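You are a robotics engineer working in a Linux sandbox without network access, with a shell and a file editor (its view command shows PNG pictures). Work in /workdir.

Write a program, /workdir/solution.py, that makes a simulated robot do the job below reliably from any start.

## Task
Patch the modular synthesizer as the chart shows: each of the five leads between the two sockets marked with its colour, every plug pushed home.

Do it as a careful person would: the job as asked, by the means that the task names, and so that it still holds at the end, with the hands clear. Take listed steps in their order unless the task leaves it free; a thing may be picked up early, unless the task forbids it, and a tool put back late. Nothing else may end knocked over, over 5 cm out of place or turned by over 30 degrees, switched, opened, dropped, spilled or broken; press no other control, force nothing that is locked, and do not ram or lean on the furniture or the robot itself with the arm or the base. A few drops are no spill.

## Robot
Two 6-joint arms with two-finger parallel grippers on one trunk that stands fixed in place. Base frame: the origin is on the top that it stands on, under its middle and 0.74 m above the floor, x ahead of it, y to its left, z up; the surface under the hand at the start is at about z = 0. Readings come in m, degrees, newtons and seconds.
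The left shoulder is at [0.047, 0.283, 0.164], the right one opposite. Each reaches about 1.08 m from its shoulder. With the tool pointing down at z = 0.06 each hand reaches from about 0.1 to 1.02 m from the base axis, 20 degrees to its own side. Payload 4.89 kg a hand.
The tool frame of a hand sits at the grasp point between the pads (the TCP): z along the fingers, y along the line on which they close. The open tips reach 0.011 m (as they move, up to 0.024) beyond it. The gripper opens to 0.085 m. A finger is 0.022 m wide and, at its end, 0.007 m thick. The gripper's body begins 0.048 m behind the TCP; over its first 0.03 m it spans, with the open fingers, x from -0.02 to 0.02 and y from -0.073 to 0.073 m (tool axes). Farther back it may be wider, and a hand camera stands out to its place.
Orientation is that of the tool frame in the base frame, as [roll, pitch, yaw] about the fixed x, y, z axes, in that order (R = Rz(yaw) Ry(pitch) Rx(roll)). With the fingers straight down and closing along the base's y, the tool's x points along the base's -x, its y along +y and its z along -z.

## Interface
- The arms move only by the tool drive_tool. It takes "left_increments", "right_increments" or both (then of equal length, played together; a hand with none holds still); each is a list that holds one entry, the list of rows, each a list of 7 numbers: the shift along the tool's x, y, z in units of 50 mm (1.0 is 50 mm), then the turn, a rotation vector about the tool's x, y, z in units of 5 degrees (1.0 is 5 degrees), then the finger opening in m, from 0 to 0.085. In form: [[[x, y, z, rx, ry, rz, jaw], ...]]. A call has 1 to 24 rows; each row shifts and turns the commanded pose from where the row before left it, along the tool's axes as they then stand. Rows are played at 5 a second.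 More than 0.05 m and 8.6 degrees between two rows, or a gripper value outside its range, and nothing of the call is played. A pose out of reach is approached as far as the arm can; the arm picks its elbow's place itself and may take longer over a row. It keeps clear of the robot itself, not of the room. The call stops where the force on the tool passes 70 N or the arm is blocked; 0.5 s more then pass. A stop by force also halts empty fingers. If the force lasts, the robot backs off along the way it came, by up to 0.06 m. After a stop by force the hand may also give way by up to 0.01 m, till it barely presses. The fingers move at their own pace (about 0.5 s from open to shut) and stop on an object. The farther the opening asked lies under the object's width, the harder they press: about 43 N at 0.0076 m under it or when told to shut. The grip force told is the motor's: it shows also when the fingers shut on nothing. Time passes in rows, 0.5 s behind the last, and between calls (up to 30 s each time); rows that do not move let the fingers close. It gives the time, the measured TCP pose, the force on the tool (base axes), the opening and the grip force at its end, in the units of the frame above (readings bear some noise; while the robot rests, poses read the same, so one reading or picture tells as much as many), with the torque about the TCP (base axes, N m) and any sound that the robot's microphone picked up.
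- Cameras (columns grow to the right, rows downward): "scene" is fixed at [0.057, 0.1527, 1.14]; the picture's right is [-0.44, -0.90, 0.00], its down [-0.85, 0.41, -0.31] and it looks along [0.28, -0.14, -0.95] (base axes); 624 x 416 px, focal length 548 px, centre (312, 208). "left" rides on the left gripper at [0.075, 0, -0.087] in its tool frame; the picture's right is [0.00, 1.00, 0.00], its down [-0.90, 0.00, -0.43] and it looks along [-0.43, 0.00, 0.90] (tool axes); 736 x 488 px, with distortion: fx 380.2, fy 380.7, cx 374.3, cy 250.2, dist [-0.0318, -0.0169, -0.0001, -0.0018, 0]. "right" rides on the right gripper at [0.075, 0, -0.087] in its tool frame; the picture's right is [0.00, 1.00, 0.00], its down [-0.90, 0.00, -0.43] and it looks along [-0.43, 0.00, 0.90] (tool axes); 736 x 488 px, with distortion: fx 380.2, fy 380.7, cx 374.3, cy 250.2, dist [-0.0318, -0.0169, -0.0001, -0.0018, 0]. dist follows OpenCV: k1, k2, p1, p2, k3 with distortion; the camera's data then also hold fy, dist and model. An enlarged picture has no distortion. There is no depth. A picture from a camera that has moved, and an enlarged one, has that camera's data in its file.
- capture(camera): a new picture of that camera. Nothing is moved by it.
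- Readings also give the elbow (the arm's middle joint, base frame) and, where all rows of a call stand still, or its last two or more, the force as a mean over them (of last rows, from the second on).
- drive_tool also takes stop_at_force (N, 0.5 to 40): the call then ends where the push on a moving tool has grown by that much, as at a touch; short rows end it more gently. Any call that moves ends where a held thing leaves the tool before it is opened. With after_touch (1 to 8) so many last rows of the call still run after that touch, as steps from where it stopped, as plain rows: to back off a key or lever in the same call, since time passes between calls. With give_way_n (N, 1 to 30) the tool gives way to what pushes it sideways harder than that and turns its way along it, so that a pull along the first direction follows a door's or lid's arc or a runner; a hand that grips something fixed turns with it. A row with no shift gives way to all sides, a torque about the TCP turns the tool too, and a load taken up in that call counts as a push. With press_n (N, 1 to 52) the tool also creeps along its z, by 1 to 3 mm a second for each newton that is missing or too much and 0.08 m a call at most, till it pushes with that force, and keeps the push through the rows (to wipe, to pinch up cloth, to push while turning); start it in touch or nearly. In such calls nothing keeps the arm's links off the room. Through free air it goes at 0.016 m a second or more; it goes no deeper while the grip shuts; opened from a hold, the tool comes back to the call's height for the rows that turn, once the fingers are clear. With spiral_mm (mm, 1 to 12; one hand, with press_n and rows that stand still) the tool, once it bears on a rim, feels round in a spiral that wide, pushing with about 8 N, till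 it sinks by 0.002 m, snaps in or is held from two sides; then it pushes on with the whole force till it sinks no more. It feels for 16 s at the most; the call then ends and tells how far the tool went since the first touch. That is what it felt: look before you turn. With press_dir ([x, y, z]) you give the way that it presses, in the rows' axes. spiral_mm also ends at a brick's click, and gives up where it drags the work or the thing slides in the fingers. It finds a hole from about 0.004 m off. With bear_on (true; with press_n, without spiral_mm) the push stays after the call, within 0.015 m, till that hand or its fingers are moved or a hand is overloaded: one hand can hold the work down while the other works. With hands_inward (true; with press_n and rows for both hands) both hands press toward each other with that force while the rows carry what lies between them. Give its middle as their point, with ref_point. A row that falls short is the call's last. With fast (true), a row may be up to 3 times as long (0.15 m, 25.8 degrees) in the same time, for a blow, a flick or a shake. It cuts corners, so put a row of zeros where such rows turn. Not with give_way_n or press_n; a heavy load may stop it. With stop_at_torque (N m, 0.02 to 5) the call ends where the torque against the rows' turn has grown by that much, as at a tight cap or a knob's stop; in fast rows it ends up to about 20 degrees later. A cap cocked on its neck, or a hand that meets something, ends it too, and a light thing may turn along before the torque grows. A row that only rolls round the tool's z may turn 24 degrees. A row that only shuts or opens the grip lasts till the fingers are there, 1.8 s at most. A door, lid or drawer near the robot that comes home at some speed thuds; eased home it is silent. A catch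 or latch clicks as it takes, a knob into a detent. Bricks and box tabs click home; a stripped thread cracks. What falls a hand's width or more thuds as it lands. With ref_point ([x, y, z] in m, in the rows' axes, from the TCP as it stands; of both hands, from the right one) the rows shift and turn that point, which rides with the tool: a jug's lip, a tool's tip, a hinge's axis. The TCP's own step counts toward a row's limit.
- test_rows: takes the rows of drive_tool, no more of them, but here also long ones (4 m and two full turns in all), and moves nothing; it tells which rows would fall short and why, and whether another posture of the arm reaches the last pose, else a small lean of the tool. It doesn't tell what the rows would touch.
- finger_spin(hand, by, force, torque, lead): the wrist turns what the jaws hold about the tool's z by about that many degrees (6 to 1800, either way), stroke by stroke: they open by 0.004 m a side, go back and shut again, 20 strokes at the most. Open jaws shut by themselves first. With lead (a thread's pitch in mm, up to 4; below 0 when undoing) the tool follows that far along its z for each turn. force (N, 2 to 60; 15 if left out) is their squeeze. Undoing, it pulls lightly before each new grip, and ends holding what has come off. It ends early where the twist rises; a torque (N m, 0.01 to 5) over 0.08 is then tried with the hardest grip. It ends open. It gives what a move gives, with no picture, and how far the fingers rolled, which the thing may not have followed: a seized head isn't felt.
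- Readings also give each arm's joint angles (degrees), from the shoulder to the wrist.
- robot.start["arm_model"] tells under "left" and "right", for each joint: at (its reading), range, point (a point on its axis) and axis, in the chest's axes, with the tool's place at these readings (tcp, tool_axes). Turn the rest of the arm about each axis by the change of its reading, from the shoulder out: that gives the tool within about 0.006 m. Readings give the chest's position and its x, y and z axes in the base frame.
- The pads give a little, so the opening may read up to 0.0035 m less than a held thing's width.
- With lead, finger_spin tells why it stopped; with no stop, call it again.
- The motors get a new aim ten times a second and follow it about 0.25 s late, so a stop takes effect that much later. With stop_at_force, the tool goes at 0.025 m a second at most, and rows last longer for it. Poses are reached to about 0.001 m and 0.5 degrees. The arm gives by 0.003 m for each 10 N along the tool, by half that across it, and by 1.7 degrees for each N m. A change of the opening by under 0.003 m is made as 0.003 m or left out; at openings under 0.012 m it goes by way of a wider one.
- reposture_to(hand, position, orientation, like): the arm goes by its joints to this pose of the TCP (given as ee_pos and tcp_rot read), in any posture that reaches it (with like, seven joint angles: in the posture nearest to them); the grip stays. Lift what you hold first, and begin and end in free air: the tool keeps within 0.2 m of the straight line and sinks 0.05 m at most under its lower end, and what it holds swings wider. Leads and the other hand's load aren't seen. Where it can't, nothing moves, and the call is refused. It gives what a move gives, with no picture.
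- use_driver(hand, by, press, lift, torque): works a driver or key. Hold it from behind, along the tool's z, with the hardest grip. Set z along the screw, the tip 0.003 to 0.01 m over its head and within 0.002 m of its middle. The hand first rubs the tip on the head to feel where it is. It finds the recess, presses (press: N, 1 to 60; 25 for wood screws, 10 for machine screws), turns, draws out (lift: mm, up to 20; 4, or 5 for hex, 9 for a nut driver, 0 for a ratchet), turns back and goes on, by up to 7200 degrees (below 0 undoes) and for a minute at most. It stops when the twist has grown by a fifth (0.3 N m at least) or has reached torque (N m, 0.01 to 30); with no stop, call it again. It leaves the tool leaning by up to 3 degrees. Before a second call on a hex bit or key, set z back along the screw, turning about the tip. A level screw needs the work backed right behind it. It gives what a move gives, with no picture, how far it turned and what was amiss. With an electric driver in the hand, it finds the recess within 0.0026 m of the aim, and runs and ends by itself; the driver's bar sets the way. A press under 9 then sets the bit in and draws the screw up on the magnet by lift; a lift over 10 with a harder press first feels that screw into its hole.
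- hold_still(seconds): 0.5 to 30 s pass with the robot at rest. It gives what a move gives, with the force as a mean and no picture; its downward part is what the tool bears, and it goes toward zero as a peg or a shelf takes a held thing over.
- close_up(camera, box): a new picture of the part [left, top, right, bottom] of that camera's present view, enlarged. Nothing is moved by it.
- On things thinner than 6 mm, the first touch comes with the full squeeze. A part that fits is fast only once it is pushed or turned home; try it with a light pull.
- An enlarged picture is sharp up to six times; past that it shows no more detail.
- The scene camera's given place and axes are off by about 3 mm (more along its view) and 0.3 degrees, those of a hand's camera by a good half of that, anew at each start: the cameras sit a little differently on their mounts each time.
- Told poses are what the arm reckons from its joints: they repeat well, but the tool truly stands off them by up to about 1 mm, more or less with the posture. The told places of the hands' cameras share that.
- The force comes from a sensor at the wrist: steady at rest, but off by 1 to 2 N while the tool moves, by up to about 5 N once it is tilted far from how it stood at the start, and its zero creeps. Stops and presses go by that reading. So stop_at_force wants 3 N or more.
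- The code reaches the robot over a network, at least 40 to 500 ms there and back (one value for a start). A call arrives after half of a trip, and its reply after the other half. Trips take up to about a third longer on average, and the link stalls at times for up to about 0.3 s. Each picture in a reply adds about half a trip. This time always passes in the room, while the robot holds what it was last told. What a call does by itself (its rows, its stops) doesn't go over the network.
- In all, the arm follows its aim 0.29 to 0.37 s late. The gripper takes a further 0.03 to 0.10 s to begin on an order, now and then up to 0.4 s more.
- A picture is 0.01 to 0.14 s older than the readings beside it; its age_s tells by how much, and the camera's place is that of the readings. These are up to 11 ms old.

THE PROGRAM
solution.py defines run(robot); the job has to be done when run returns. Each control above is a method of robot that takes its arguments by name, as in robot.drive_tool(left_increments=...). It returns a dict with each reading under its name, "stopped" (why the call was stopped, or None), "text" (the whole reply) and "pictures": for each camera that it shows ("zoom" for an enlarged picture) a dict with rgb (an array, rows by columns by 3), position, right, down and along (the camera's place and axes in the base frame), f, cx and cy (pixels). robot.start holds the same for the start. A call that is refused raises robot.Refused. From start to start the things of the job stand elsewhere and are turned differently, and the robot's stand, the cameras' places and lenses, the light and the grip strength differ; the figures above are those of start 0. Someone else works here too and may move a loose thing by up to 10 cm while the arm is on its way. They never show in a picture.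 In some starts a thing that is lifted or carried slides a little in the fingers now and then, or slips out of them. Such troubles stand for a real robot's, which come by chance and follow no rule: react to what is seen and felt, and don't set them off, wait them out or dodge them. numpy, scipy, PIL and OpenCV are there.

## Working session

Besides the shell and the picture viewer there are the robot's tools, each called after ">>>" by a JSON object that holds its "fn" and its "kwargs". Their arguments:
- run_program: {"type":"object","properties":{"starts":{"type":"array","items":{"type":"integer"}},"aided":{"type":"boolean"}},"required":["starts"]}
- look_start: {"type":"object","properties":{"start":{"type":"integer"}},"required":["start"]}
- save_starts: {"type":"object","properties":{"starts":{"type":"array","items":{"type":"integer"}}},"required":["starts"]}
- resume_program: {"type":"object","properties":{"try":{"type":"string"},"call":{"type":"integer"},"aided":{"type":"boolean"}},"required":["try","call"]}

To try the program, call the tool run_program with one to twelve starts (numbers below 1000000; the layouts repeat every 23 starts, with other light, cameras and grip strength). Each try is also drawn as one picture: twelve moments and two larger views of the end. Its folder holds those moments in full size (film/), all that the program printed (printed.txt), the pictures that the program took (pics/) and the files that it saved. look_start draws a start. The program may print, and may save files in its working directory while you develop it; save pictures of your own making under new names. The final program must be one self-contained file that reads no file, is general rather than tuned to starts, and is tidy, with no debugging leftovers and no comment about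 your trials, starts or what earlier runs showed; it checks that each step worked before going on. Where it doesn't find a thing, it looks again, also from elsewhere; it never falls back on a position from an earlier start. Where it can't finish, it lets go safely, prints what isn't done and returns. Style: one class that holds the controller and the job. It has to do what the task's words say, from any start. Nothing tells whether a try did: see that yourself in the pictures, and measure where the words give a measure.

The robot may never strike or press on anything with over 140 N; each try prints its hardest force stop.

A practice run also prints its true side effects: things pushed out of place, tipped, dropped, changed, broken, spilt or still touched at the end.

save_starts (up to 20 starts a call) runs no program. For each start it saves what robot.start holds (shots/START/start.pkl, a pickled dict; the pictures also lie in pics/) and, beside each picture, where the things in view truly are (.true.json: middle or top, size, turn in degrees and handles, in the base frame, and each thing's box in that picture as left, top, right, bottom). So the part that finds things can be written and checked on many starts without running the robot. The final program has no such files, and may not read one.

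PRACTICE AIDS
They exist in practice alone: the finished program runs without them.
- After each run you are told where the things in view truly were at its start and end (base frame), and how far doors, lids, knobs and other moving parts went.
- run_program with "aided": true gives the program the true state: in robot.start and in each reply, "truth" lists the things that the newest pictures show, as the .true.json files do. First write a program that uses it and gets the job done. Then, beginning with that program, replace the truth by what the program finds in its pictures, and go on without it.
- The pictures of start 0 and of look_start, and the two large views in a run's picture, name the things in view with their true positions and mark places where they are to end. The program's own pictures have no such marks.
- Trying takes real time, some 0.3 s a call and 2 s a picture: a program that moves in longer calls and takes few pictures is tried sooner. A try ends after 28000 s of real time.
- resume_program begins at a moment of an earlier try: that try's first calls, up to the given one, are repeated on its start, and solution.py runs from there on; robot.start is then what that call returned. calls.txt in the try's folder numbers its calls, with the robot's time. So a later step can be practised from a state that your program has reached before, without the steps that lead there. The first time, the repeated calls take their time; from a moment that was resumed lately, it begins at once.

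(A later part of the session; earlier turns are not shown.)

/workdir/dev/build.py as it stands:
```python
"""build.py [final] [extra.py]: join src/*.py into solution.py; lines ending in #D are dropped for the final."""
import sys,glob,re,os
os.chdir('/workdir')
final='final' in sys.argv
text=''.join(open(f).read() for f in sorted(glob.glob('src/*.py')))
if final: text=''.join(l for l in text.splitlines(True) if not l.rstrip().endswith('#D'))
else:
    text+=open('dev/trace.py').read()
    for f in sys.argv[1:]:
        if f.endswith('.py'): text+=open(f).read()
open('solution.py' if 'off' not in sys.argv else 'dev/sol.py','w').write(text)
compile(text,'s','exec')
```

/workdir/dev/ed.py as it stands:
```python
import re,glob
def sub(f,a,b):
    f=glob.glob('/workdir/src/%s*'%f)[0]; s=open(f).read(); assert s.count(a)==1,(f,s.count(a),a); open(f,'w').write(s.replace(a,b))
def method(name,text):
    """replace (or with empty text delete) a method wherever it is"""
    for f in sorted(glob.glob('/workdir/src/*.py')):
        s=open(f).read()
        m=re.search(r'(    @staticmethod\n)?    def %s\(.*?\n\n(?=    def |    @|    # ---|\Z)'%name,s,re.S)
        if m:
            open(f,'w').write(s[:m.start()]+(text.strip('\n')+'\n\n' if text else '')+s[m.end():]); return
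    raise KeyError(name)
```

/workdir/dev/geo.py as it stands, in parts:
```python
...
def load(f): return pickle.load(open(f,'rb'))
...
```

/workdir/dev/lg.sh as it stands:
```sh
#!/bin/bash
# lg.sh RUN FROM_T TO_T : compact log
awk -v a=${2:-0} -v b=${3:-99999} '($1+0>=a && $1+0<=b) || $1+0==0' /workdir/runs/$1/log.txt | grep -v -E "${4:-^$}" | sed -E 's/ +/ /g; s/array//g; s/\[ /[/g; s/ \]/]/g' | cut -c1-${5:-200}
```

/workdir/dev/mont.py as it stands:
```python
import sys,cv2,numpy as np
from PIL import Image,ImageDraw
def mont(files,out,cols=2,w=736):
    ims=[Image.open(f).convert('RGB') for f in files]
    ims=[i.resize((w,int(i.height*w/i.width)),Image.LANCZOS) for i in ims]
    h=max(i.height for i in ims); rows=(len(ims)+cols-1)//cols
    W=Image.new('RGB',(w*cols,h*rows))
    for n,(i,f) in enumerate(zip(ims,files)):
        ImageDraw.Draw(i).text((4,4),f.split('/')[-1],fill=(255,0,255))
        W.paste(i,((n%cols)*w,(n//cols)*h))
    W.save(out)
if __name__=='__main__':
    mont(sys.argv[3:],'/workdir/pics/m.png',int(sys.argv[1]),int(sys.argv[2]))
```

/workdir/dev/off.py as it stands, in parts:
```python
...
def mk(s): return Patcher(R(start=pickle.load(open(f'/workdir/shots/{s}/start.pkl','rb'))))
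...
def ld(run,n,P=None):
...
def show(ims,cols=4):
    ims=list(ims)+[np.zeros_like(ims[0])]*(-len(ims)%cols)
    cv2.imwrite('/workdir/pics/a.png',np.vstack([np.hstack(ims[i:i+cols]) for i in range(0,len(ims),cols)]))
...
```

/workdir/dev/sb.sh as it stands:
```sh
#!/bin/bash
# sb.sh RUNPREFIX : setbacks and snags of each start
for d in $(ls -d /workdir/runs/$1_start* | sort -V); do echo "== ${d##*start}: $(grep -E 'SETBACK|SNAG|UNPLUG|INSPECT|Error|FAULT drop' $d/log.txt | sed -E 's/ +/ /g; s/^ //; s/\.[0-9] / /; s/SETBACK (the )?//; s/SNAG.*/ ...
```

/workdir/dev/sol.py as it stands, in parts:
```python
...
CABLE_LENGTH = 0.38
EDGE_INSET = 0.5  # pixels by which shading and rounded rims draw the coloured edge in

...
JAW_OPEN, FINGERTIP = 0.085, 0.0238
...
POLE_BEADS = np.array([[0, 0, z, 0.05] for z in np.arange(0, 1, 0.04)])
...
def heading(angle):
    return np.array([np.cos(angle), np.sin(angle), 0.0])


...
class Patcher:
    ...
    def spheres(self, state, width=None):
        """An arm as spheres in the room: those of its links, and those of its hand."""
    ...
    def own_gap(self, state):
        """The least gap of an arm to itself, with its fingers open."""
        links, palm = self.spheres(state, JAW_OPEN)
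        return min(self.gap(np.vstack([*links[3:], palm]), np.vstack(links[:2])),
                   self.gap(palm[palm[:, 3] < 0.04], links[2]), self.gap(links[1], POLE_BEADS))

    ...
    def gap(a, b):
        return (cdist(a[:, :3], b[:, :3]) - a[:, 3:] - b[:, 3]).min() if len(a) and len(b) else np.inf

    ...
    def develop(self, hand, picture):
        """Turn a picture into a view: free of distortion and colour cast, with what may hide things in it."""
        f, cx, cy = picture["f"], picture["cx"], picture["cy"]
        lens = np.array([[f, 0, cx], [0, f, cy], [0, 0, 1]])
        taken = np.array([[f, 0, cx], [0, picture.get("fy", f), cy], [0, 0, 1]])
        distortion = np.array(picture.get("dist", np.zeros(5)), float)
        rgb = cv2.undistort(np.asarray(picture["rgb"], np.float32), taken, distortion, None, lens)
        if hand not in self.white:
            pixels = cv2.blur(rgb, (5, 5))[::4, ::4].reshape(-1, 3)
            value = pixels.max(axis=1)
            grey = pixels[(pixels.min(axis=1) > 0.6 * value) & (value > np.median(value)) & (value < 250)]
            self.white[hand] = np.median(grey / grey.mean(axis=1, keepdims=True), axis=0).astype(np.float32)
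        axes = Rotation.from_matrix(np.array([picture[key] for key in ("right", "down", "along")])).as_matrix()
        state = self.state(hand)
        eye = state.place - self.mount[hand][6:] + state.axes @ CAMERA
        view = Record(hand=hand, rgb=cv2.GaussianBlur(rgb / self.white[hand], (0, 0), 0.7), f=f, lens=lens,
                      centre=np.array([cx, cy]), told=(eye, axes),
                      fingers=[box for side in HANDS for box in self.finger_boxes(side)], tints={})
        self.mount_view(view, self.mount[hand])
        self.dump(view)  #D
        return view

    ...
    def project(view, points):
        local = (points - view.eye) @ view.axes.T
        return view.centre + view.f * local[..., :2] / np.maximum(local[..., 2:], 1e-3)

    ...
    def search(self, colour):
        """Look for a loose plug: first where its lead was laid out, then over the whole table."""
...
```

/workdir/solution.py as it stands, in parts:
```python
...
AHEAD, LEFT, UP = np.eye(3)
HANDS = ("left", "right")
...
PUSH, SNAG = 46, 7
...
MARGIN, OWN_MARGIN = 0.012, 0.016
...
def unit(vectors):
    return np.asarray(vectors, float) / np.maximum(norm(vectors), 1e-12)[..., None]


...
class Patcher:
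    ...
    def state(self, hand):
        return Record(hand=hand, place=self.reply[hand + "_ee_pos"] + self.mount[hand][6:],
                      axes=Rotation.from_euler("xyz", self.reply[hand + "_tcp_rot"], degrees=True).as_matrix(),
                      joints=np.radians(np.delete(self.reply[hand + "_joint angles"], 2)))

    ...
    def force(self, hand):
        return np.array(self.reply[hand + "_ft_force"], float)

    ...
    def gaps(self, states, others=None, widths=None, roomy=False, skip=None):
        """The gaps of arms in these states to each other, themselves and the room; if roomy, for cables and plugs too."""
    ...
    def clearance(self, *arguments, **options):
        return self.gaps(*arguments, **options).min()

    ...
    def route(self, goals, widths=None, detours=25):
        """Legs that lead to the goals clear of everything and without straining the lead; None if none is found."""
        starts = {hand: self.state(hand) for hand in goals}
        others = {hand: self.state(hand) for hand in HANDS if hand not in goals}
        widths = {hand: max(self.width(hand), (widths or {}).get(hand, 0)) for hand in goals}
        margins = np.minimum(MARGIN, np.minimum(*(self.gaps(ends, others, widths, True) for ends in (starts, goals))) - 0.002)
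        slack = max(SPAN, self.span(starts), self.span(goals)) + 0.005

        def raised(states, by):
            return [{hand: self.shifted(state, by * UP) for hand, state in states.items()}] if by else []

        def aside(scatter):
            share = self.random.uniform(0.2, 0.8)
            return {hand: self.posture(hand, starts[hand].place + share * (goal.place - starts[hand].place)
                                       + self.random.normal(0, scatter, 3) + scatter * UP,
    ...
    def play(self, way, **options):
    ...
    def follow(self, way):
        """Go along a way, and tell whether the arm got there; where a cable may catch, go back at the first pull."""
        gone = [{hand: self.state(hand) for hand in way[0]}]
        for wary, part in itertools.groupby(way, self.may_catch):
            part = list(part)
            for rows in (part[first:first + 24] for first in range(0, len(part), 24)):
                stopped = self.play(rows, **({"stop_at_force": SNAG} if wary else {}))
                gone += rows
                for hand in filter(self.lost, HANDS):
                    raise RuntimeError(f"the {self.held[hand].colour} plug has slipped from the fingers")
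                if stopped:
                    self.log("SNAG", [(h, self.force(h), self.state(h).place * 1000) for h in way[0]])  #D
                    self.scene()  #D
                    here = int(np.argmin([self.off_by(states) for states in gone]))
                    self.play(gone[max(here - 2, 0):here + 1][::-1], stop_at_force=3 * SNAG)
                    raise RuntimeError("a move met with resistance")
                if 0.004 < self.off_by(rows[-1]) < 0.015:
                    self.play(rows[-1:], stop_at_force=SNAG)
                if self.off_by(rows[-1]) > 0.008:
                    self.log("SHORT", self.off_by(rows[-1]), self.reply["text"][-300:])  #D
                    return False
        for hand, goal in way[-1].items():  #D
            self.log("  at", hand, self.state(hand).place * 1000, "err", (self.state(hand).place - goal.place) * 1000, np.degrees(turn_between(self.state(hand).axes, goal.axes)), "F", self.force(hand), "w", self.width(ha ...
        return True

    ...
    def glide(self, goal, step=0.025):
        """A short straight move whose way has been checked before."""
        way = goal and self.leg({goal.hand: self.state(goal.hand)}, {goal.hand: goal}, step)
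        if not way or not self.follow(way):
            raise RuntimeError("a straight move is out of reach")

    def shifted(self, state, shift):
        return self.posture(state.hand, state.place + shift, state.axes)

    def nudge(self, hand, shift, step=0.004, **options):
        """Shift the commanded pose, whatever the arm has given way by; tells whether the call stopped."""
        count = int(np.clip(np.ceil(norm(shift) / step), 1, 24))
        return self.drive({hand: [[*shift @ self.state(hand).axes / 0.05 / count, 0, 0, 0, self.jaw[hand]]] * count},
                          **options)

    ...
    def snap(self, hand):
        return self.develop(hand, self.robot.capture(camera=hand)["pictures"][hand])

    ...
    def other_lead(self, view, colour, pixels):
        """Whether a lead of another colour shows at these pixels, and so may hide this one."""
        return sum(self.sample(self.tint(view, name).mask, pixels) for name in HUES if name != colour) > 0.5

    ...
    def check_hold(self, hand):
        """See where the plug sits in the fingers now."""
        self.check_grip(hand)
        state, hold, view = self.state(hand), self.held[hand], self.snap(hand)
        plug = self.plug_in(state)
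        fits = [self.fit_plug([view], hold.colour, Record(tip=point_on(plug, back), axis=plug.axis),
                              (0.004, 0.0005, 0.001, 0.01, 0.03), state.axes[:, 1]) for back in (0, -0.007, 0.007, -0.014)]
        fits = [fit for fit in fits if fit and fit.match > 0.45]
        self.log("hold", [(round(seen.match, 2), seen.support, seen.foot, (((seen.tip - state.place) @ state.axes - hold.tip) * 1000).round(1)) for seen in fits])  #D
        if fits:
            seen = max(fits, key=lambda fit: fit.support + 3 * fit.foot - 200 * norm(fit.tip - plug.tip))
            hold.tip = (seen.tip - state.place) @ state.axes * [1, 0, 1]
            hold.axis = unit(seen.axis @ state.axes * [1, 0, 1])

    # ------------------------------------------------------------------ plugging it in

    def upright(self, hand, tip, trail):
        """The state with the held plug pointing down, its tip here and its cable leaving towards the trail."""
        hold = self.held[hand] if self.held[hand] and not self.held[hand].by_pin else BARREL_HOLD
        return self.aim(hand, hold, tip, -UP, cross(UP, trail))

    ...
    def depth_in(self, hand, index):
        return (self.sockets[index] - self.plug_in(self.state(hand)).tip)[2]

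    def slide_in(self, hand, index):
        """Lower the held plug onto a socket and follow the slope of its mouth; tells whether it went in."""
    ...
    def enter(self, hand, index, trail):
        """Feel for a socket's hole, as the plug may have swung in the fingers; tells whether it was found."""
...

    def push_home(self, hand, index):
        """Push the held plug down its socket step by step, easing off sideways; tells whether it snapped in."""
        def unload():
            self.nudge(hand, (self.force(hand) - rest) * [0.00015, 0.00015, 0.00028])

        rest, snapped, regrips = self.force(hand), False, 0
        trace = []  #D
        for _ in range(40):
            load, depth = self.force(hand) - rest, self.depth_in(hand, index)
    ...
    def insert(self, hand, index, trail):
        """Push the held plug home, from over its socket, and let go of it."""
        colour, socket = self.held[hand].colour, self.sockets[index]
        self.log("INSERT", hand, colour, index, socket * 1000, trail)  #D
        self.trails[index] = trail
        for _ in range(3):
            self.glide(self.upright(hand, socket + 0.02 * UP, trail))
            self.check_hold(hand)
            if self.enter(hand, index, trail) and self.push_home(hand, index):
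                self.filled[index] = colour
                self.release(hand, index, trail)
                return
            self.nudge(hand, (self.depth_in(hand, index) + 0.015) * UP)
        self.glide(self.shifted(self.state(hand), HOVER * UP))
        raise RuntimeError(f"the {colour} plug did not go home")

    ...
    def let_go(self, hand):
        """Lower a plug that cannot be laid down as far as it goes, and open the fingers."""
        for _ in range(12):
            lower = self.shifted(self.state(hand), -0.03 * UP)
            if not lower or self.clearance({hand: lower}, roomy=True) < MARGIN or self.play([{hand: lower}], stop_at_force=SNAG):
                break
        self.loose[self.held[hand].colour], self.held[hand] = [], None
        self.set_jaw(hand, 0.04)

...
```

```bash
cd /workdir; cat > /tmp/a.py <<'E'
from off import *
import collections
P=mk(0)
D=[d for s in range(4) for d in pickle.load(open(f'/workdir/runs/036_start{s}/probe.pkl','rb'))]
def feats(h,w):
    t=Record(hand=h,place=w[0],axes=w[1],joints=w[2]); links,palm=P.spheres(t,JAW_OPEN)
    g=lambda a,b: round(1000*P.gap(a,b))
    return [round(np.degrees(t.joints[1])),round(np.degrees(t.joints[2])),round(np.degrees(t.joints[4])),'base',g(palm,links[0]),g(np.vstack(links[3:]),links[0]),'up',g(palm,links[1]),g(np.vstack(links[3:]),links[1]),'fore',g(palm[palm[:,3]<.04],links[2]),'pole',g(links[1],POLE_BEADS),g(np.vstack([*links[2:],palm]),POLE_BEADS),'z',round(1000*(np.vstack([*links[2:],palm])@[0,0,1,-1]).min()),'own',round(1000*P.own_gap(t))]
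bad=[];good=[]
for h,ws,r,_ in D:
    m=re.search(r'\(row (\d+): ([^;]*)',r['text'])
    if m: bad.append((h,feats(h,ws[int(m.group(1))]),feats(h,ws[int(m.group(1))-1]),m.group(2)[-12:]))
    else: good.append((h,feats(h,ws[-1])))
print(len(bad),len(good))
b=[x for x in bad if x[1][0]>-56]
print(len(b))
for x in sorted(b,key=lambda x:-x[1][-1])[:45]: print(x[0],*x[1],x[3])
print('min lift good',sorted(x[1][0] for x in good)[:20])
print('lift bad',sorted(x[1][0] for x in bad if x[1][0]<=-52))
E
dev/py /tmp/a.py
```

```text
112 1088
89
left 4 124 122 base 171 245 up 190 202 fore 62 pole 259 -83 z 75 own 62 robot's body
right -9 131 123 base 110 197 up 133 173 fore 58 pole 295 -29 z 105 own 58 robot's body
left -15 107 121 base 156 341 up 174 256 fore 48 pole 298 -26 z 311 own 48 robot's body
right 19 121 119 base 197 269 up 232 211 fore 46 pole 149 -90 z 22 own 46 robot's body
left -6 136 129 base 118 166 up 145 149 fore 45 pole 292 -25 z 75 own 45 robot's body
left -10 132 129 base 147 192 up 174 169 fore 44 pole 299 -18 z 114 own 44 robot's body
left 0 134 130 base 166 183 up 163 159 fore 42 pole 288 -63 z 62 own 42 robot's body
right 8 144 136 base 143 123 up 171 108 fore 37 pole 229 -36 z 6 own 37 robot's body
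right -13 120 134 base 203 265 up 224 217 fore 34 pole 291 -53 z 217 own 34 robot's body
left -2 153 129 base 28 60 up 65 58 fore 52 pole 151 166 z -11 own 28 robot's body
left -54 140 79 base 85 136 up 69 134 fore 107 pole 26 13 z 196 own 26 robot's body
left -35 137 98 base 65 158 up 21 153 fore 91 pole 50 38 z 155 own 21 robot's body
right -47 145 103 base 54 101 up 21 107 fore 79 pole 89 83 z 135 own 21 robot's body
right -25 141 92 base 64 133 up 20 130 fore 94 pole 103 91 z 87 own 20 robot's body
right -42 143 96 base 69 115 up 20 118 fore 90 pole 201 94 z 128 own 20 robot's body
right -36 142 77 base 69 120 up 20 123 fore 129 pole 222 121 z 122 own 20 robot's body
left -54 126 84 base 89 222 up 68 200 fore 102 pole 19 6 z 262 own 19 robot's body
left -9 138 80 base 98 155 up 18 145 fore 119 pole 331 263 z 63 own 18 robot's body
left -50 156 90 base 60 28 up 18 42 fore 101 pole 49 38 z 78 own 18 robot's body
right -43 139 83 base 66 140 up 18 138 fore 134 pole 70 19 z 154 own 18 robot's body
left -26 130 77 base 106 200 up 18 185 fore 131 pole 244 160 z 174 own 18 robot's body
left -51 149 90 base 50 73 up 18 82 fore 90 pole 116 130 z 123 own 18 robot's body
right -13 137 89 base 83 162 up 18 151 fore 91 pole 155 146 z 78 own 18 robot's body
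left -19 132 86 base 83 192 up 18 176 fore 115 pole 151 179 z 132 own 18 robot's body
left -54 131 99 base 47 192 up 18 180 fore 72 pole 154 185 z 229 own 18 robot's body
right -33 153 89 base 64 51 up 18 60 fore 115 pole 84 71 z 43 own 18 robot's body
left -52 151 90 base 49 59 up 18 70 fore 122 pole 83 -7 z 110 own 18 robot's body
left -52 151 90 base 48 63 up 17 73 fore 117 pole 38 27 z 114 own 17 robot's body
right -52 127 92 base 25 215 up 17 200 fore 97 pole 351 266 z 250 own 17 robot's body
left -42 138 93 base 57 150 up 17 146 fore 107 pole 185 83 z 155 own 17 robot's body
left -37 148 91 base 57 84 up 16 90 fore 115 pole 40 36 z 80 own 16 robot's body
left -20 143 104 base 43 122 up 16 121 fore 77 pole 123 111 z 74 own 16 robot's body
left -10 137 95 base 55 165 up 16 152 fore 99 pole 238 231 z 71 own 16 robot's body
left -48 156 90 base 64 30 up 16 43 fore 103 pole 33 20 z 77 own 16 robot's body
right -43 129 78 base 101 205 up 16 190 fore 135 pole 101 94 z 214 own 16 robot's body
right -34 139 79 base 66 140 up 16 138 fore 140 pole 191 106 z 137 own 16 robot's body
left -38 135 93 base 27 167 up 15 161 fore 104 pole 341 221 z 171 own 15 robot's body
left -22 140 102 base 50 140 up 15 135 fore 68 pole 208 159 z 93 own 15 robot's body
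right -16 137 98 base 63 159 up 15 149 fore 87 pole 146 139 z 90 own 15 robot's body
right -50 127 104 base 15 202 up 14 197 fore 74 pole 123 23 z 244 own 14 robot's body
left -51 151 90 base 66 61 up 14 71 fore 97 pole 16 3 z 110 own 14 robot's body
left -49 134 83 base 56 170 up 14 164 fore 132 pole 254 134 z 201 own 14 robot's body
right -53 149 90 base 52 75 up 13 84 fore 111 pole 103 5 z 127 own 13 robot's body
right -34 144 89 base 65 111 up 13 116 fore 105 pole 49 45 z 96 own 13 robot's body
right -54 145 90 base 62 99 up 13 106 fore 111 pole 137 27 z 153 own 13 robot's body
min lift good [-68, -67, -66, -66, -65, -65, -64, -63, -63, -62, -61, -61, -61, -60, -60, -60, -60, -60, -59, -59]
lift bad [-63, -63, -62, -62, -62, -61, -60, -60, -60, -60, -59, -59, -59, -59, -58, -58, -58, -58, -58, -57, -56, -56, -56, -54, -54, -54, -54, -54, -53, -53, -53, -53, -53, -52, -52, -52, -52, -52]
```

```bash
cd /workdir; cat > /tmp/e.py <<'E'
from ed import *
sub('3',"return min(self.gap(np.vstack([*links[3:], palm]), np.vstack(links[:2])),","return min(self.gap(np.vstack([*links[3:], palm]), np.vstack(links[:2])) - 0.008,")
sub('4',"""            self.white[hand] = np.median(grey / grey.mean(axis=1, keepdims=True), axis=0).astype(np.float32)
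""","""            cast = np.median(grey / grey.mean(axis=1, keepdims=True), axis=0)
            self.white[hand] = (cast * min(1, np.median(grey) / BRIGHTNESS)).astype(np.float32)
""")
sub('0',"""EDGE_INSET = 0.5""","""BRIGHTNESS = 130  # dim pictures are brightened till their light greys have this level
EDGE_INSET = 0.5""")
E
dev/py /tmp/e.py; dev/sb.sh 030 40 | grep -E '== (79|72|73|78)'; grep -n -E 'FAULT drop' runs/030_start79/log.txt; ls runs/030_start79/s*.jpg | wc -l
```

```text
== 72: 402 FAULT drop right green barrel [ 386.61 -1;407 green plug has slipped from the fingers;492 SNAG;494 resist;496 SNAG;497 resist;499 SNAG;501 resist;503 SNAG;504 resist;597 SNAG;599 resist;796 SNAG;1769 INSPECT [10] {} 10;
== 73: 1285 FAULT drop left blue barrel [337.97 59.5;1291 blue plug has slipped from the fingers;1344 FAULT drop left blue pin [413.9 327.16 1;1352 blue plug has slipped from the fingers;1706 no loose blue plug;1830 UNPLUG 9;1846 SNAG;1851 resist;1854 SNAG;1857 resist;1867 SNAG;1871 resist;1993 SNAG;1995 resist;2073 fingers did not close on the blue pin;2139 FAULT drop left blue pin [449.85 250.31 ;2147 blue plug has slipped from the fingers;2366 no free way;2545 SNAG;2552 SNAG;2561 SNAG;2564 SNAG;2571 SNAG;2573 a cable holds the right hand back;2575 SNAG;2640 INSPECT [] {} 10;
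== 78: 401 FAULT drop right green barrel [ 386.71 -1;406 green plug has slipped from the fingers;544 FAULT drop left green barrel [287.06 44.4;551 green plug has slipped from the fingers;647 SNAG;650 resist;652 SNAG;653 resist;660 FAULT drop right green barrel [380.55 191;670 green plug has slipped from the fingers;998 SNAG;1001 resist;1005 SNAG;1009 SNAG;1214 UNPLUG 10;1948 INSPECT [] {} 10;
== 79: 373 FAULT drop right green barrel [497.88 -59;387 green plug has slipped from the fingers;423 no free way;443 no free way;482 no free way;804 FAULT drop right blue pin [ 237.97 -294.0;811 blue plug has slipped from the fingers;1233 FAULT drop right yellow barrel [436.67 2;1241 yellow plug has slipped from the fingers;1445 UNPLUG 11;1703 no free way;1738 no free way;1760 no free way;1785 no free way;1822 no free way;1857 no free way;1891 no free way;1915 no free way;1941 no free way;1971 no free way;2001 no free way;2033 no free way;2070 no free way;2109 no free way;2141 no free way;2173 no free way;2194 no free way;2227 no free way;2260 no free way;2297 no free way;2331 no free way;2347 no free way;2375 no free way;2403 no free way;2439 no free way;2466 no free way;2507 no free way;2545 no free way;2578 no free way;2609 no free way;
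217: 373.1 FAULT drop right green barrel [497.88 -59.13 475.01]
458: 804.9 FAULT drop right blue pin [ 237.97 -294.01  137.21]
663:1233.8 FAULT drop right yellow barrel [436.67 220.06 242.23]
49
```

```bash
cd /workdir; dev/lg.sh 030_start79 370 490 'cand|  at ' 220 | head -50; ls runs/030_start79/s*.jpg | head -12;  ls runs/030_start79/film
```

```text
 373.1 FAULT drop right green barrel [497.88 -59.13 475.01]
 374.4 jaw right 0.024 0.024 0.100 [0.6 -0.1 0.1]
 376.6 jaw right 0.000 0.000 28.900 [0.3 -0.1 0.1]
 387.4 SETBACK the green plug has slipped from the fingers
 390.6 order [(0.09, 'red'), (0.55, 'yellow'), (0.0, 'green'), (0.4, 'blue')]
 398.1 snap v036_l
 400.4 snap v037_l
 400.4 SEARCH [316.36 285.57 0.] [(([431.48, -22.48, 19.68]), ([-0.53, 0.84, 0.14]))]
 400.4 choices []
 414.0 snap v038_r
 415.9 snap v039_r
 415.9 choices []
 415.9 choices []
 421.1 snap v040_r
 423.2 snap v041_r
 423.2 SETBACK no free way was found
 432.7 order [(0.09, 'red'), (0.55, 'yellow'), (0.0, 'green'), (0.4, 'blue')]
 432.7 choices []
 439.6 snap v042_r
 443.8 snap v043_r
 443.8 choices []
 443.8 choices []
 443.8 SETBACK no free way was found
 459.7 order [(0.09, 'red'), (0.55, 'yellow'), (0.0, 'green'), (0.4, 'blue')]
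 459.7 choices []
 467.6 snap v044_r
 472.0 snap v045_r
 472.0 choices []
 472.0 choices []
 480.4 snap v046_r
 482.5 snap v047_r
 482.5 SETBACK no free way was found
runs/030_start79/s0181.jpg
runs/030_start79/s0376.jpg
runs/030_start79/s0387.jpg
runs/030_start79/s0390.jpg
runs/030_start79/s0423.jpg
runs/030_start79/s0443.jpg
runs/030_start79/s0482.jpg
runs/030_start79/s0655.jpg
runs/030_start79/s0808.jpg
runs/030_start79/s0811.jpg
runs/030_start79/s0819.jpg
runs/030_start79/s0837.jpg
00_0s.png
01_66s.png
02_139s.png
03_224s.png
04_363s.png
05_566s.png
06_871s.png
07_1087s.png
08_1350s.png
09_1661s.png
10_2155s.png
11_2621s.png
```

```bash
cd /workdir; r=runs/030_start79; python3 dev/mont.py 2 700 $r/s0423.jpg $r/v038_r.jpg $r/v040_r.jpg $r/s2609.jpg
```

```text
(no output)
```

View /workdir/pics/m.png

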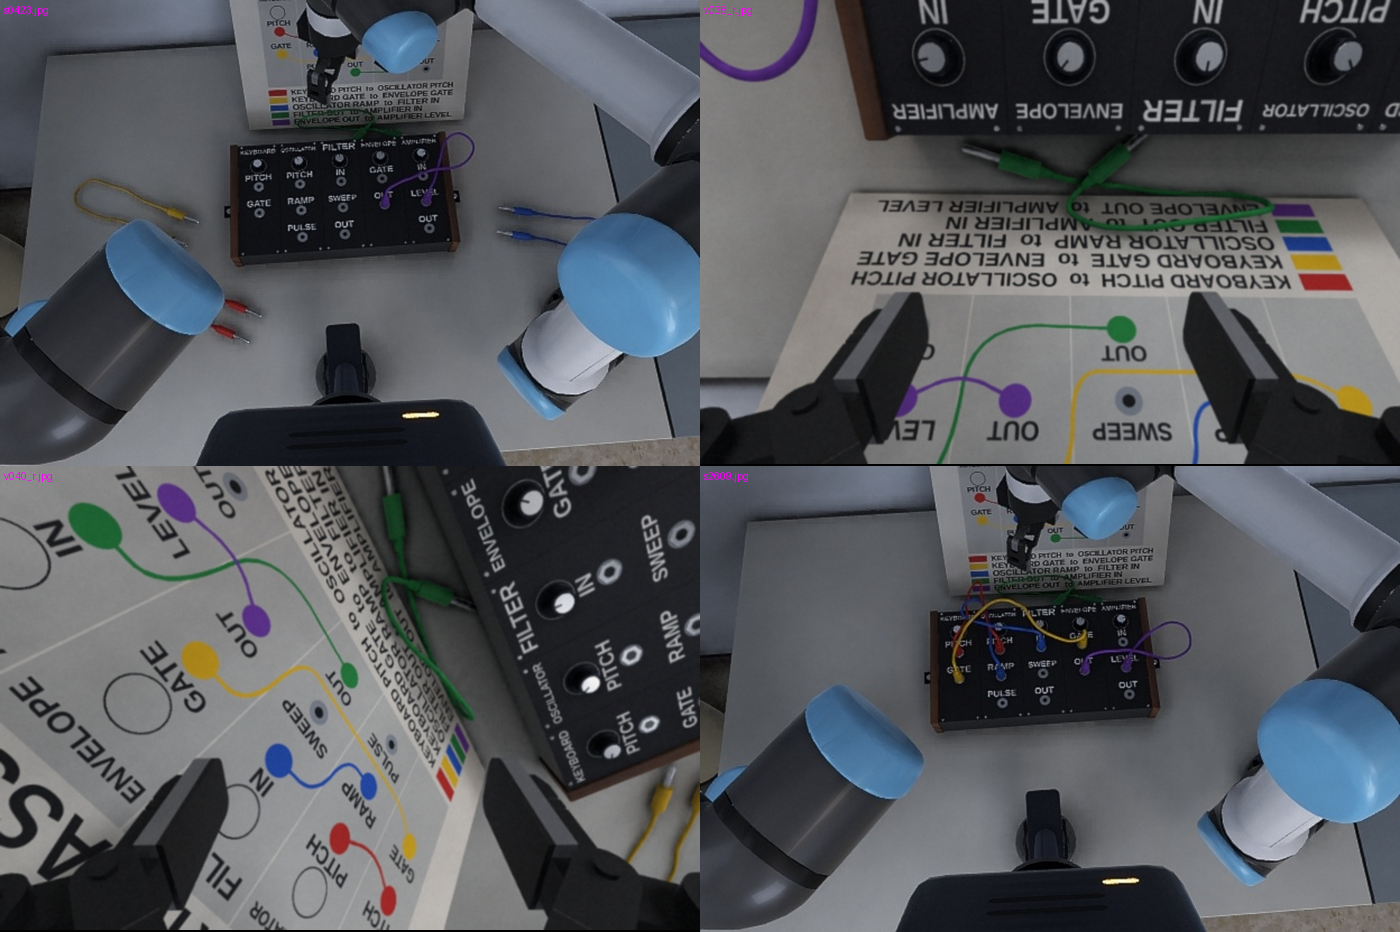

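```bash
cd /workdir; grep -n -E 'INSERT|pushed|standing|INSPECT|SETBACK' runs/030_start70/log.txt | sed -E 's/ +/ /g' | cut -c1-230 | grep -A9 -B2 -E ' R .* R ' | head -40
```

```text
307: 460.2 standing 3 (1.0, 22, 6, array([-0.08, 0.06, -0.69]))
352: 581.0 INSERT right green 0 [ 386.83 -163.83 60.28] [ 0.64 -0.77 0. ]
365: 640.0 pushed 9:0 10:3 13:3 16:3 17:8 18:13 19:18 23:16 25:18 25:23 26:31 R 27:-0 27:8 27:16 27:24 28:29 28:35 R 28:-2 28:8 28:16 28:23 29:28 30:35 31:39 32:43 R 30:-2 30:8 30:15 30:24 30:29 31:35 32:41 34:44 42.400
378: 698.7 pushed 9:0 10:6 12:9 15:8 15:15 18:15 19:19 23:16 26:19 26:25 R 26:1 26:7 26:18 27:22 27:30 28:38 R 27:-0 27:9 27:18 27:25 28:32 28:37 29:42 R 29:-1 29:9 29:17 29:25 29:32 30:38 31:44 32:48 42.300
391: 758.5 pushed 9:0 11:3 13:7 16:5 18:9 19:14 20:18 23:18 26:18 27:24 27:30 R 26:3 26:10 27:18 27:26 27:32 28:36 R 27:2 27:9 27:18 27:25 28:32 28:39 30:44 R 28:-0 28:7 28:16 28:24 29:31 29:37 30:43 32:46 42.000
393: 767.9 SETBACK the green plug did not go home
453: 916.2 INSERT left green 5 [287. -15.37 60.28] [0. 1. 0.]
460: 936.9 pushed 10:0 11:3 12:8 15:9 17:12 17:21 20:17 24:17 27:15 30:15* 31:21* 41.300
463: 942.3 standing 5 (1.0, 22, 6, array([-0.07, 0.01, -0.51]))
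519:1041.6 SETBACK the green plug has slipped from the fingers
568:1087.0 SETBACK a move met with resistance
635:1242.0 INSERT right green 0 [ 386.83 -163.83 60.28] [ 0.77 -0.64 0. ]
648:1302.3 pushed 9:0 11:4 13:4 16:4 17:9 19:14 19:19 24:15 26:19 27:22 27:29 R 28:-2 28:6 28:14 29:21 30:26 30:33 R 28:-2 28:8 28:13 28:21 28:28 30:32 30:38 32:41 R 28:-2 28:7 28:16 28:23 29:30 30:34 31:38 33:41 35:41 41.500
667:1364.9 pushed 7:0 9:3 11:6 14:6 17:7 17:12 18:17 19:23 24:19 25:22 26:30 R 26:0 26:10 26:18 26:26 26:32 27:40 R 27:0 27:9 27:18 27:27 28:34 28:40 R 28:2 28:11 28:19 28:27 28:34 28:41 28:46 30:52 42.000
697:1412.5 pushed 7:0 9:4 12:2 15:4 15:8 17:13 20:13 23:14 25:16 26:22 26:28* 41.800
700:1417.7 standing 0 (0.86, 18, 3, array([0.32, 0.5 , 1.01]))
754:1531.8 INSERT left green 5 [287. -15.37 60.28] [ 0.26 -0.97 0. ]
761:1552.5 pushed 9:0 10:4 13:6 16:6 18:8 19:14 20:18 24:16 26:17 29:16* 30:21* 42.300
764:1557.8 standing 5 (1.0, 22, 6, array([ 0.16, 0.03, -0.54]))
810:1679.7 INSERT left red 12 [387.28 132.48 60.28] [0.17 0.98 0. ]
817:1700.4 pushed 9:0 11:0 14:0 16:3 18:8 20:8 24:7 27:7 28:12* 28:19* 30:23* 41.600
820:1705.7 standing 12 (1.0, 22, 6, array([-0.28, 0.06, -0.36]))
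876:1786.2 INSERT right red 9 [387.2 58.5 60.28] [0. 1. 0.]
```

```bash
cd /workdir; grep -E 'FAULT' runs/030_start70/log.txt; dev/lg.sh 030_start70 1000 1090 'cand' 170 | tail -42; dev/lg.sh 030_start70 575 600 'cand' 170;  dev/lg.sh 030_start70 1240 1250 'cand' 170; dev/lg.sh 030_start70 1365 1420 'cand|slide' 170
```

```text
 134.8 FAULT drop right purple barrel [ 423.49 -314.59  241.8 ]
 205.2 FAULT drop left purple pin [ 388.25 -276.27  159.88]
 905.1 FAULT slide left barrel [-0.32 -0.    2.49]
1026.2 FAULT slide left barrel [1.71 0.   2.55]
1034.7 FAULT drop left green barrel [316.16 154.5  238.65]
1012.5 at left [285.94 -18.8 547.12] err [-0.8 -1.2 -0.16] 0.000 F [0.1 0.5 -0.8] w 0.014 j [52. 16. 38. 42. 99. 142.] D 0
1022.2 at left [323.84 198. 548.82] err [-0.8 -0.12 1.56] 0.323 F [0.4 -0.4 -0.8] w 0.014 j [28. -10. 68. 53. 105. 109.] D 0
1022.2 LAY 0.380 5 [0.17 0.98 0.] -1.000
1026.2 at left [324.64 198.6 467.12] err [-0. 0.48 -0.14] 0.323 F [0.5 0.3 -0.5] w 0.014 j [28. -15. 85. 65. 105. 109.] D 0
1026.2 FAULT slide left barrel [1.71 0. 2.55]
1032.2 at left [322.54 188.6 336.62] err [-0.37 0.33 -0.64] 0.310 F [-0.2 0.2 -0.5] w 0.014 j [29. -18. 106. 83. 105. 110.] D 0
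1034.7 FAULT drop left green barrel [316.16 154.5 238.65]
1035.9 jaw left 0.024 0.024 0.000 [0. 0.5 -0.3]
1038.0 jaw left 0.000 0.000 30.100 [0.4 0.8 -0.3]
1041.6 SETBACK the green plug has slipped from the fingers
1048.0 at left [360.24 540.3 360.72] err [0.24 0.3 0.72] 0.141 F [-0.4 -0.2 0.2] w 0.085 j [-46. -27. 108. 81. 90. 44.] D 0
1048.0 order [(0.09, 'red'), (0.52, 'yellow'), (0.0, 'green'), (0.42, 'blue')]
1054.1 at left [313.94 254.2 299.52] err [-0.6 -0.16 -0.48] 0.447 F [0.1 0.8 0.] w 0.085 j [7. -31. 119. 88. 90. -53.] D 0
1054.1 snap v067_l
1056.2 at left [418.64 313.7 300.22] err [0.18 -0.66 0.22] 0.141 F [-0.3 0.1 -0.5] w 0.085 j [-5. -20. 113. 93. 90. -64.] D 0
1056.2 snap v068_l
1056.2 SEARCH [366.5 284.36 0.] [(([351.68, 212.69, 7.]), ([0.35, -0.94, -0.]))]
1056.2 choices [(-0.1, 'left', ([352., 213., 7.])), (0.93, 'right', ([352., 213., 7.]))]
1059.6 at left [417.74 313.9 340.62] err [-0.9 0.2 0.4] 0.100 F [0.6 0.3 -0.9] w 0.085 j [-5. -20. 107. 87. 90. -64.] D 0
1065.2 at left [374.64 260.3 196.92] err [0.79 -0.25 -0.08] 0.224 F [-0.2 0.6 -0.5] w 0.085 j [5. -20. 129. 109. 90. 105.] D 0
1065.2 snap v069_l
1066.9 at left [298.54 248.8 196.82] err [-0.46 1.44 -0.18] 0.300 F [0.3 0.5 -0.2] w 0.085 j [9. -31. 134. 103. 90. 109.] D 0
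1066.9 snap v070_l
1066.9 choices [(0.19, 'left', ([329., 198., 7.])), (3.37, 'left', ([351., 214., 7.]))]
1066.9 PICK left green [328.79 198.29 7.] [0.18 -0.98 0.]
1070.6 at left [326.24 209.6 124.82] err [-0.31 -0.99 -0.68] 0.404 F [-0.1 0.6 -0.1] w 0.085 j [15. -17. 138. 121. 90. 115.] D 0
1070.6 grip 0.000 0.014 [0. 0. 1.] [0. -0. -1.]
1072.1 at left [326.84 210.5 76.32] err [0.29 -0.09 0.82] 0.319 F [-0.1 0.1 -0.1] w 0.014 j [15. -11. 143. 132. 90. 115.] D 0
1072.1 snap v071_l
1072.1 still (0.85, 22, ([0.56, -0.62, 0.18]))
1073.9 at left [326.24 210.8 33.42] err [-0.31 0.21 -0.08] 0.319 F [-0.2 0.1 -0.1] w 0.014 j [15. -4. 146. 143. 90. 115.] D 0
1075.9 STOP stopped in row 6 (left hand): the force on the tool changed by as much as was asked; the commanded pose now lies on the row's line, as far along as the tool g
1076.8 down [0.39 -0.39 -0.58]
1078.0 jaw left 0.000 0.006 40.800 [0.1 0.7 -0.4]
1082.7 at left [326.14 210.9 125.22] err [-0.41 0.31 -0.28] 0.303 F [-0.3 0.3 -1.2] w 0.006 j [15. -17. 138. 121. 90. 115.] D 0
1085.5 STOP stopped in row 4 (left hand): the force on the tool changed by as much as was asked; the commanded pose now lies on the row's line, as far along as the tool g
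1085.5 SNAG [('left', ([0.1, 0.7, -0.1]), ([328.74, 210.2 , 137.62]))]
1087.0 SETBACK a move met with resistance
1087.0 PUT DOWN left
 575.1 at right [462.56 -254.1 266.08] err [0.31 -0.39 -0.01] 0.454 F [0.7 -0.7 0.] w 0.014 j [12. -11. 115. 111. 103. 61.] D 0
 581.0 at right [385.76 -161.6 226.78] err [0.65 0.19 0.4] 0.270 F [0.8 -0.6 -0.4] w 0.014 j [29. -10. 119. 112. 105. 78.] D 55
 581.0 INSERT right green 0 [386.83 -163.83 60.28] [0.64 -0.77 0.]
 584.9 at right [385.26 -162.1 145.98] err [0.15 -0.31 -0.4] 0.342 F [0.9 -0.1 0.] w 0.014 j [29. -4. 128. 126. 105. 78.] D 108
 584.9 snap v052_r
 584.9 hold [(0.79, 14, 6, ([0.1, -0.4, 0.1])), (0.88, 14, 6, ([-0.2, -0.4, 0.6])), (0.72, 12, 6, ([0.4, -0.4, -0.6]))]
 586.6 at right [384.06 -161.1 136.68] err [-0.62 0.17 0.23] 0.641 F [1.2 -0.1 0.7] w 0.014 j [30. -3. 128. 128. 106. 80.] D 111
 586.6 probe 1.300 0.000
 590.3 slide [0.02 0.43 -8.99] [-0.9 0.6 1.5]
1242.0 at right [384.46 -161.1 225.58] err [0.45 0.36 -0.29] 0.124 F [1.1 -0.9 -1.1] w 0.014 j [28. -12. 121. 115. 104. 67.] D 55
1242.0 INSERT right green 0 [386.83 -163.83 60.28] [0.77 -0.64 0.]
1246.0 at right [383.96 -162.1 145.58] err [-0.05 -0.64 -0.29] 0.349 F [0.8 0. -1.] w 0.014 j [28. -6. 130. 130. 104. 67.] D 108
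1246.0 snap v077_r
1246.0 hold [(0.83, 14, 6, ([0.2, 0.1, 0.2])), (0.94, 15, 6, ([-0.2, -0.1, 0.7])), (0.88, 14, 6, ([0.3, 0. , -0.]))]
1247.6 at right [383.66 -160.6 136.28] err [0.61 0.06 -0.08] 0.204 F [0.9 -0.5 -0.4] w 0.014 j [29. -4. 130. 132. 106. 68.] D 111
1247.6 probe 1.300 0.000
1371.0 at right [382.06 -159.9 137.38] err [-0.27 0.16 -0.5] 0.264 F [0.9 -0.5 -1.9] w 0.014 j [30. -4. 131. 133. 107. 69.] D 111
1371.0 snap v079_r
1371.0 hold [(0.64, 8, 5, ([-1.6, 0.4, -2.8])), (0.57, 7, 5, ([-1.4, 0.4, -3.8]))]
1372.8 at right [382.36 -159.6 124.38] err [0.75 -0.15 -0.15] 0.418 F [1. 0.3 -1.3] w 0.014 j [31. -2. 132. 136. 109. 70.] D 118
1372.8 probe 1.300 0.000
1375.6 STOP stopped in row 4 (right hand): the force on the tool changed by as much as was asked; the commanded pose now lies on the row's line, as far along as the tool 
1382.1 at right [381.46 -158.8 124.78] err [-0.03 0.55 0.53] 0.301 F [1.2 -0.6 -1.5] w 0.014 j [33. -2. 132. 138. 111. 71.] D 118
1382.1 probe 3.300 0.000
1385.0 STOP stopped in row 4 (right hand): the force on the tool changed by as much as was asked; the commanded pose now lies on the row's line, as far along as the tool 
1391.5 at right [381.96 -159.4 124.98] err [0.21 0.16 0.18] 0.233 F [0.9 -0.4 -1.6] w 0.014 j [30. -3. 131. 134. 107. 69.] D 117
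1391.5 probe -0.700 0.000
1394.4 STOP stopped in row 4 (right hand): the force on the tool changed by as much as was asked; the commanded pose now lies on the row's line, as far along as the tool 
1412.5 pushed 7:0 9:4 12:2 15:4 15:8 17:13 20:13 23:14 25:16 26:22 26:28* 41.800
1415.2 jaw right 0.028 0.028 0.100 [1.7 0.3 0.2]
1417.7 snap v080_r
1417.7 standing 0 (0.86, 18, 3, ([0.32, 0.5 , 1.01]))
```

```bash
cd /workdir; python3 dev/build.py off; cat > /tmp/a.py <<'E'
from off import *
ims=[]
for n in (51,52,53,54,77,78,79,80):
    P,v=ld('030_start70',n); s=P.sockets[0]
    c=P.project(v,s); z=3; half=60; o=np.round(c-half)
    M=np.array([[z,0,-o[0]*z],[0,z,-o[1]*z]],float)
    im=cv2.warpAffine(np.clip(v.rgb[...,::-1],0,255).astype(np.uint8),M,(2*half*z,2*half*z),flags=cv2.INTER_CUBIC)
    for a in np.arange(0,6.28,.3): cv2.circle(im,tuple(int(x) for x in M@[*P.project(v,s+.009*heading(a)),1]),1,(255,255,0),-1)
    cv2.putText(im,str(n),(5,20),0,.6,(0,255,255),2)
    ims.append(im)
show(ims,4)
E
dev/py /tmp/a.py
```

```text
(no output)
```

View /workdir/pics/a.png

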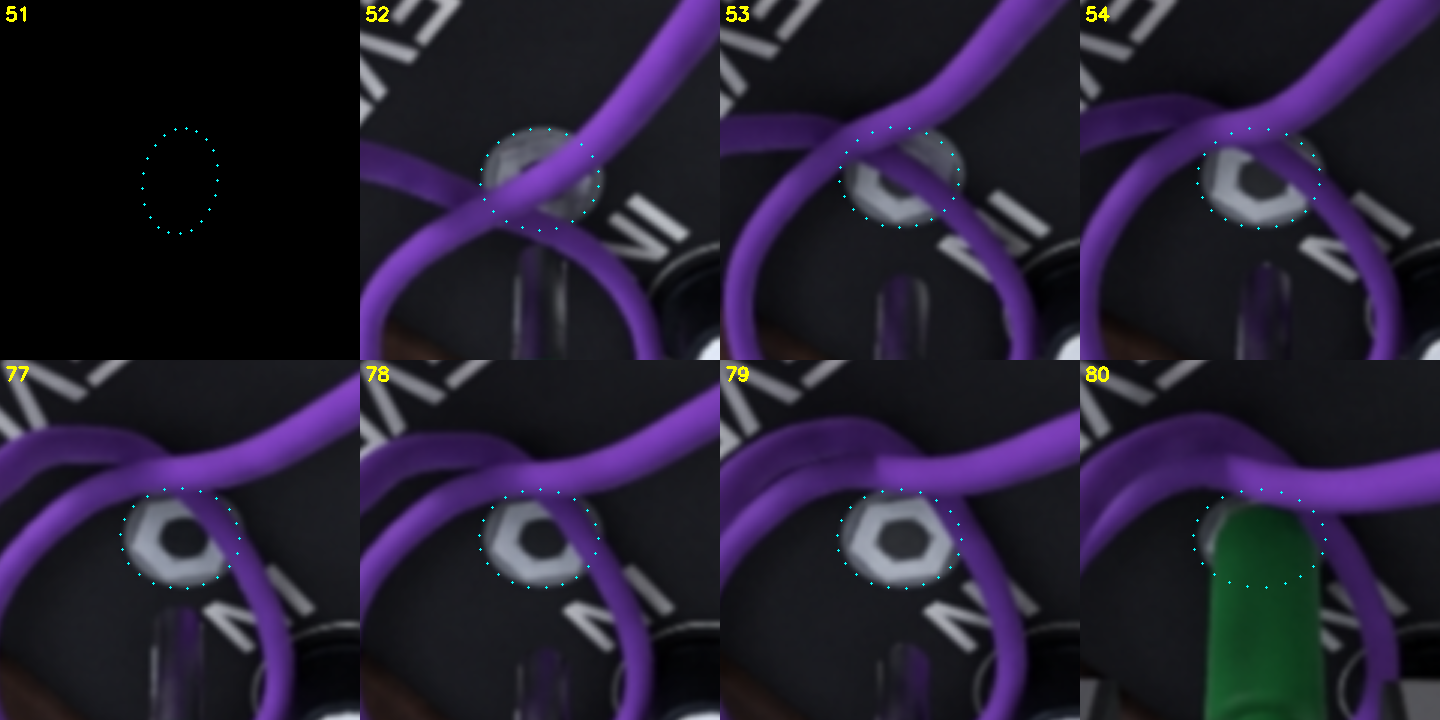

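```bash
cd /workdir; cp -r src dev/src_030; cat > /tmp/e.py <<'E'
from ed import *
sub('6','''        """See where the plug sits in the fingers now."""''','''        """See where the plug sits in the fingers now; gives the view."""''')
sub('6','''            hold.axis = unit(seen.axis @ state.axes * [1, 0, 1])

''','''            hold.axis = unit(seen.axis @ state.axes * [1, 0, 1])
        return view

''')
sub('6','''    def push_home(self''','''    def sweep(self, hand, index):
        """Stir round a socket with the pin that is in it, to push cables off the nut; tells whether it is back in."""
        self.nudge(hand, (self.depth_in(hand, index) + 0.001) * UP)
        start = self.state(hand)
        for reach in (0.013, 0.009):
            way = [{hand: self.shifted(start, reach * min(turn, 1) * heading(2 * np.pi * turn))}
                   for turn in np.linspace(0.1, 2, 24)]
            if all(states[hand] and self.clearance(states, skip=index) > 0.002 for states in way):
                self.play(way, stop_at_force=SNAG)
                break
        self.log("SWEEP", reach, self.force(hand))  #D
        self.nudge(hand, 0.004 * UP)
        self.glide(self.shifted(start, 0.004 * UP), step=0.01)
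        self.snap(hand)  #D
        return self.slide_in(hand, index)

    def push_home(self''')
sub('6','''        for _ in range(3):
            self.glide(self.upright(hand, socket + 0.02 * UP, trail))
            self.check_hold(hand)
            if self.enter(hand, index, trail) and self.push_home(hand, index):
''','''        nut = socket + [radius * heading(angle) for radius in (0.003, 0.007) for angle in np.arange(0, 2 * np.pi, 0.4)]
        for again in range(3):
            self.glide(self.upright(hand, socket + 0.02 * UP, trail))
            view = self.check_hold(hand)
            free = not again and not self.other_lead(view, None, self.project(view, nut)).any()
            if self.enter(hand, index, trail) and (free or self.sweep(hand, index)) and self.push_home(hand, index):
''')
sub('3','''                for hand in filter(self.lost, HANDS):
                    raise RuntimeError(f"the {self.held[hand].colour} plug has slipped from the fingers")
''','''                if any(map(self.lost, HANDS)):
                    raise RuntimeError("a plug has slipped from the fingers")
''')
sub('3','''        margins = np.minimum(MARGIN, np.minimum(*(self.gaps(ends, others, widths, True) for ends in (starts, goals))) - 0.002)
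''','''        at_ends = [self.gaps(states, others, widths, True) for states in (starts, goals)]
        margins = np.minimum(MARGIN, np.min(at_ends, axis=0) - 0.002)
''')
sub('7','''            if not lower or self.clearance({hand: lower}, roomy=True) < MARGIN or self.play([{hand: lower}], stop_at_force=SNAG):
                break
''','''            free = lower and self.clearance({hand: lower}, roomy=True) >= MARGIN
            if not free or self.play([{hand: lower}], stop_at_force=SNAG):
                break
''')
E
dev/py /tmp/e.py; python3 dev/build.py final; awk 'length>120{print FILENAME": "FNR": "length}' solution.py; wc solution.py; grep -n -E 'INSERT|pushed' runs/030_start70/log.txt | head -0; awk '$2>=578 && $2<=586' runs/030_start70/calls.txt
```

```text
solution.py: 40: 121
solution.py: 47: 121
solution.py: 324: 122
solution.py: 676: 121
solution.py: 811: 128
solution.py: 848: 123
solution.py: 852: 121
solution.py: 860: 123
solution.py: 872: 125
solution.py: 926: 123
solution.py: 930: 123
solution.py: 1103: 123
solution.py: 1273: 123
solution.py: 1311: 123
solution.py: 1312: 122
solution.py: 1335: 122
solution.py: 1363: 125
solution.py: 1492: 124
solution.py: 1538: 121
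solution.py: 1565: 122
solution.py: 1634: 121
 1743 11136 97577 solution.py
275 581.0 s drive_tool
276 584.9 s drive_tool
277 585.0 s capture
```

```bash
cd /workdir; cat dev/resume.py; ls runs/030_start70/v052*
```

```text
"""resume.py RUN VIEWNUM 'python code using p' : solution.py that restores the state at that picture; prints the call number"""
import sys,glob,base64,pickle,subprocess,re,zlib
sys.path.insert(0,'/workdir/dev')
run,n,code=sys.argv[1],int(sys.argv[2]),sys.argv[3]
v,keep=pickle.load(open(glob.glob(f'/workdir/runs/{run}/v{n:03d}_*.pkl')[0],'rb'))
s=int(re.search(r'start(\d+)',run).group(1))
start=keep.pop('start',None) or {k:v for k,v in pickle.load(open(f'/workdir/shots/{s}/start.pkl','rb')).items() if k!='pictures'}
blob=base64.b64encode(zlib.compress(pickle.dumps((start,keep)))).decode()
body='\n'.join('        '+l for l in code.splitlines())
open('/tmp/res.py','w').write(f'''
def run(robot):
    import traceback,base64,zlib
    start,keep=_pickle.loads(zlib.decompress(base64.b64decode("{blob}")))
    p=Patcher(Record(start=start)); p.robot=robot; vars(p).update(keep); _N[0]={n}; _START.update(start)
    try:
{body}
    except Exception as e: print(repr(e)[:200]); p.log(traceback.format_exc())
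    print(p.filled)
''')
subprocess.run(['python3','/workdir/dev/build.py','/tmp/res.py'])
caps=[l for l in open(f'/workdir/runs/{run}/calls.txt') if 'capture' in l]
first=int(re.search(r'v(\d+)_',sorted(glob.glob(f'/workdir/runs/{run}/v*.pkl'))[0]).group(1))
print(caps[n-1][:80] if len(caps)>=n else ('rel',caps[n-first][:80]))
runs/030_start70/v052_r.jpg
runs/030_start70/v052_r.pkl
```

```bash
cd /workdir; dev/py dev/resume.py 030_start70 52 'p.insert("right",0,p.trails[0])'
```

```text
277 585.0 s capture
```

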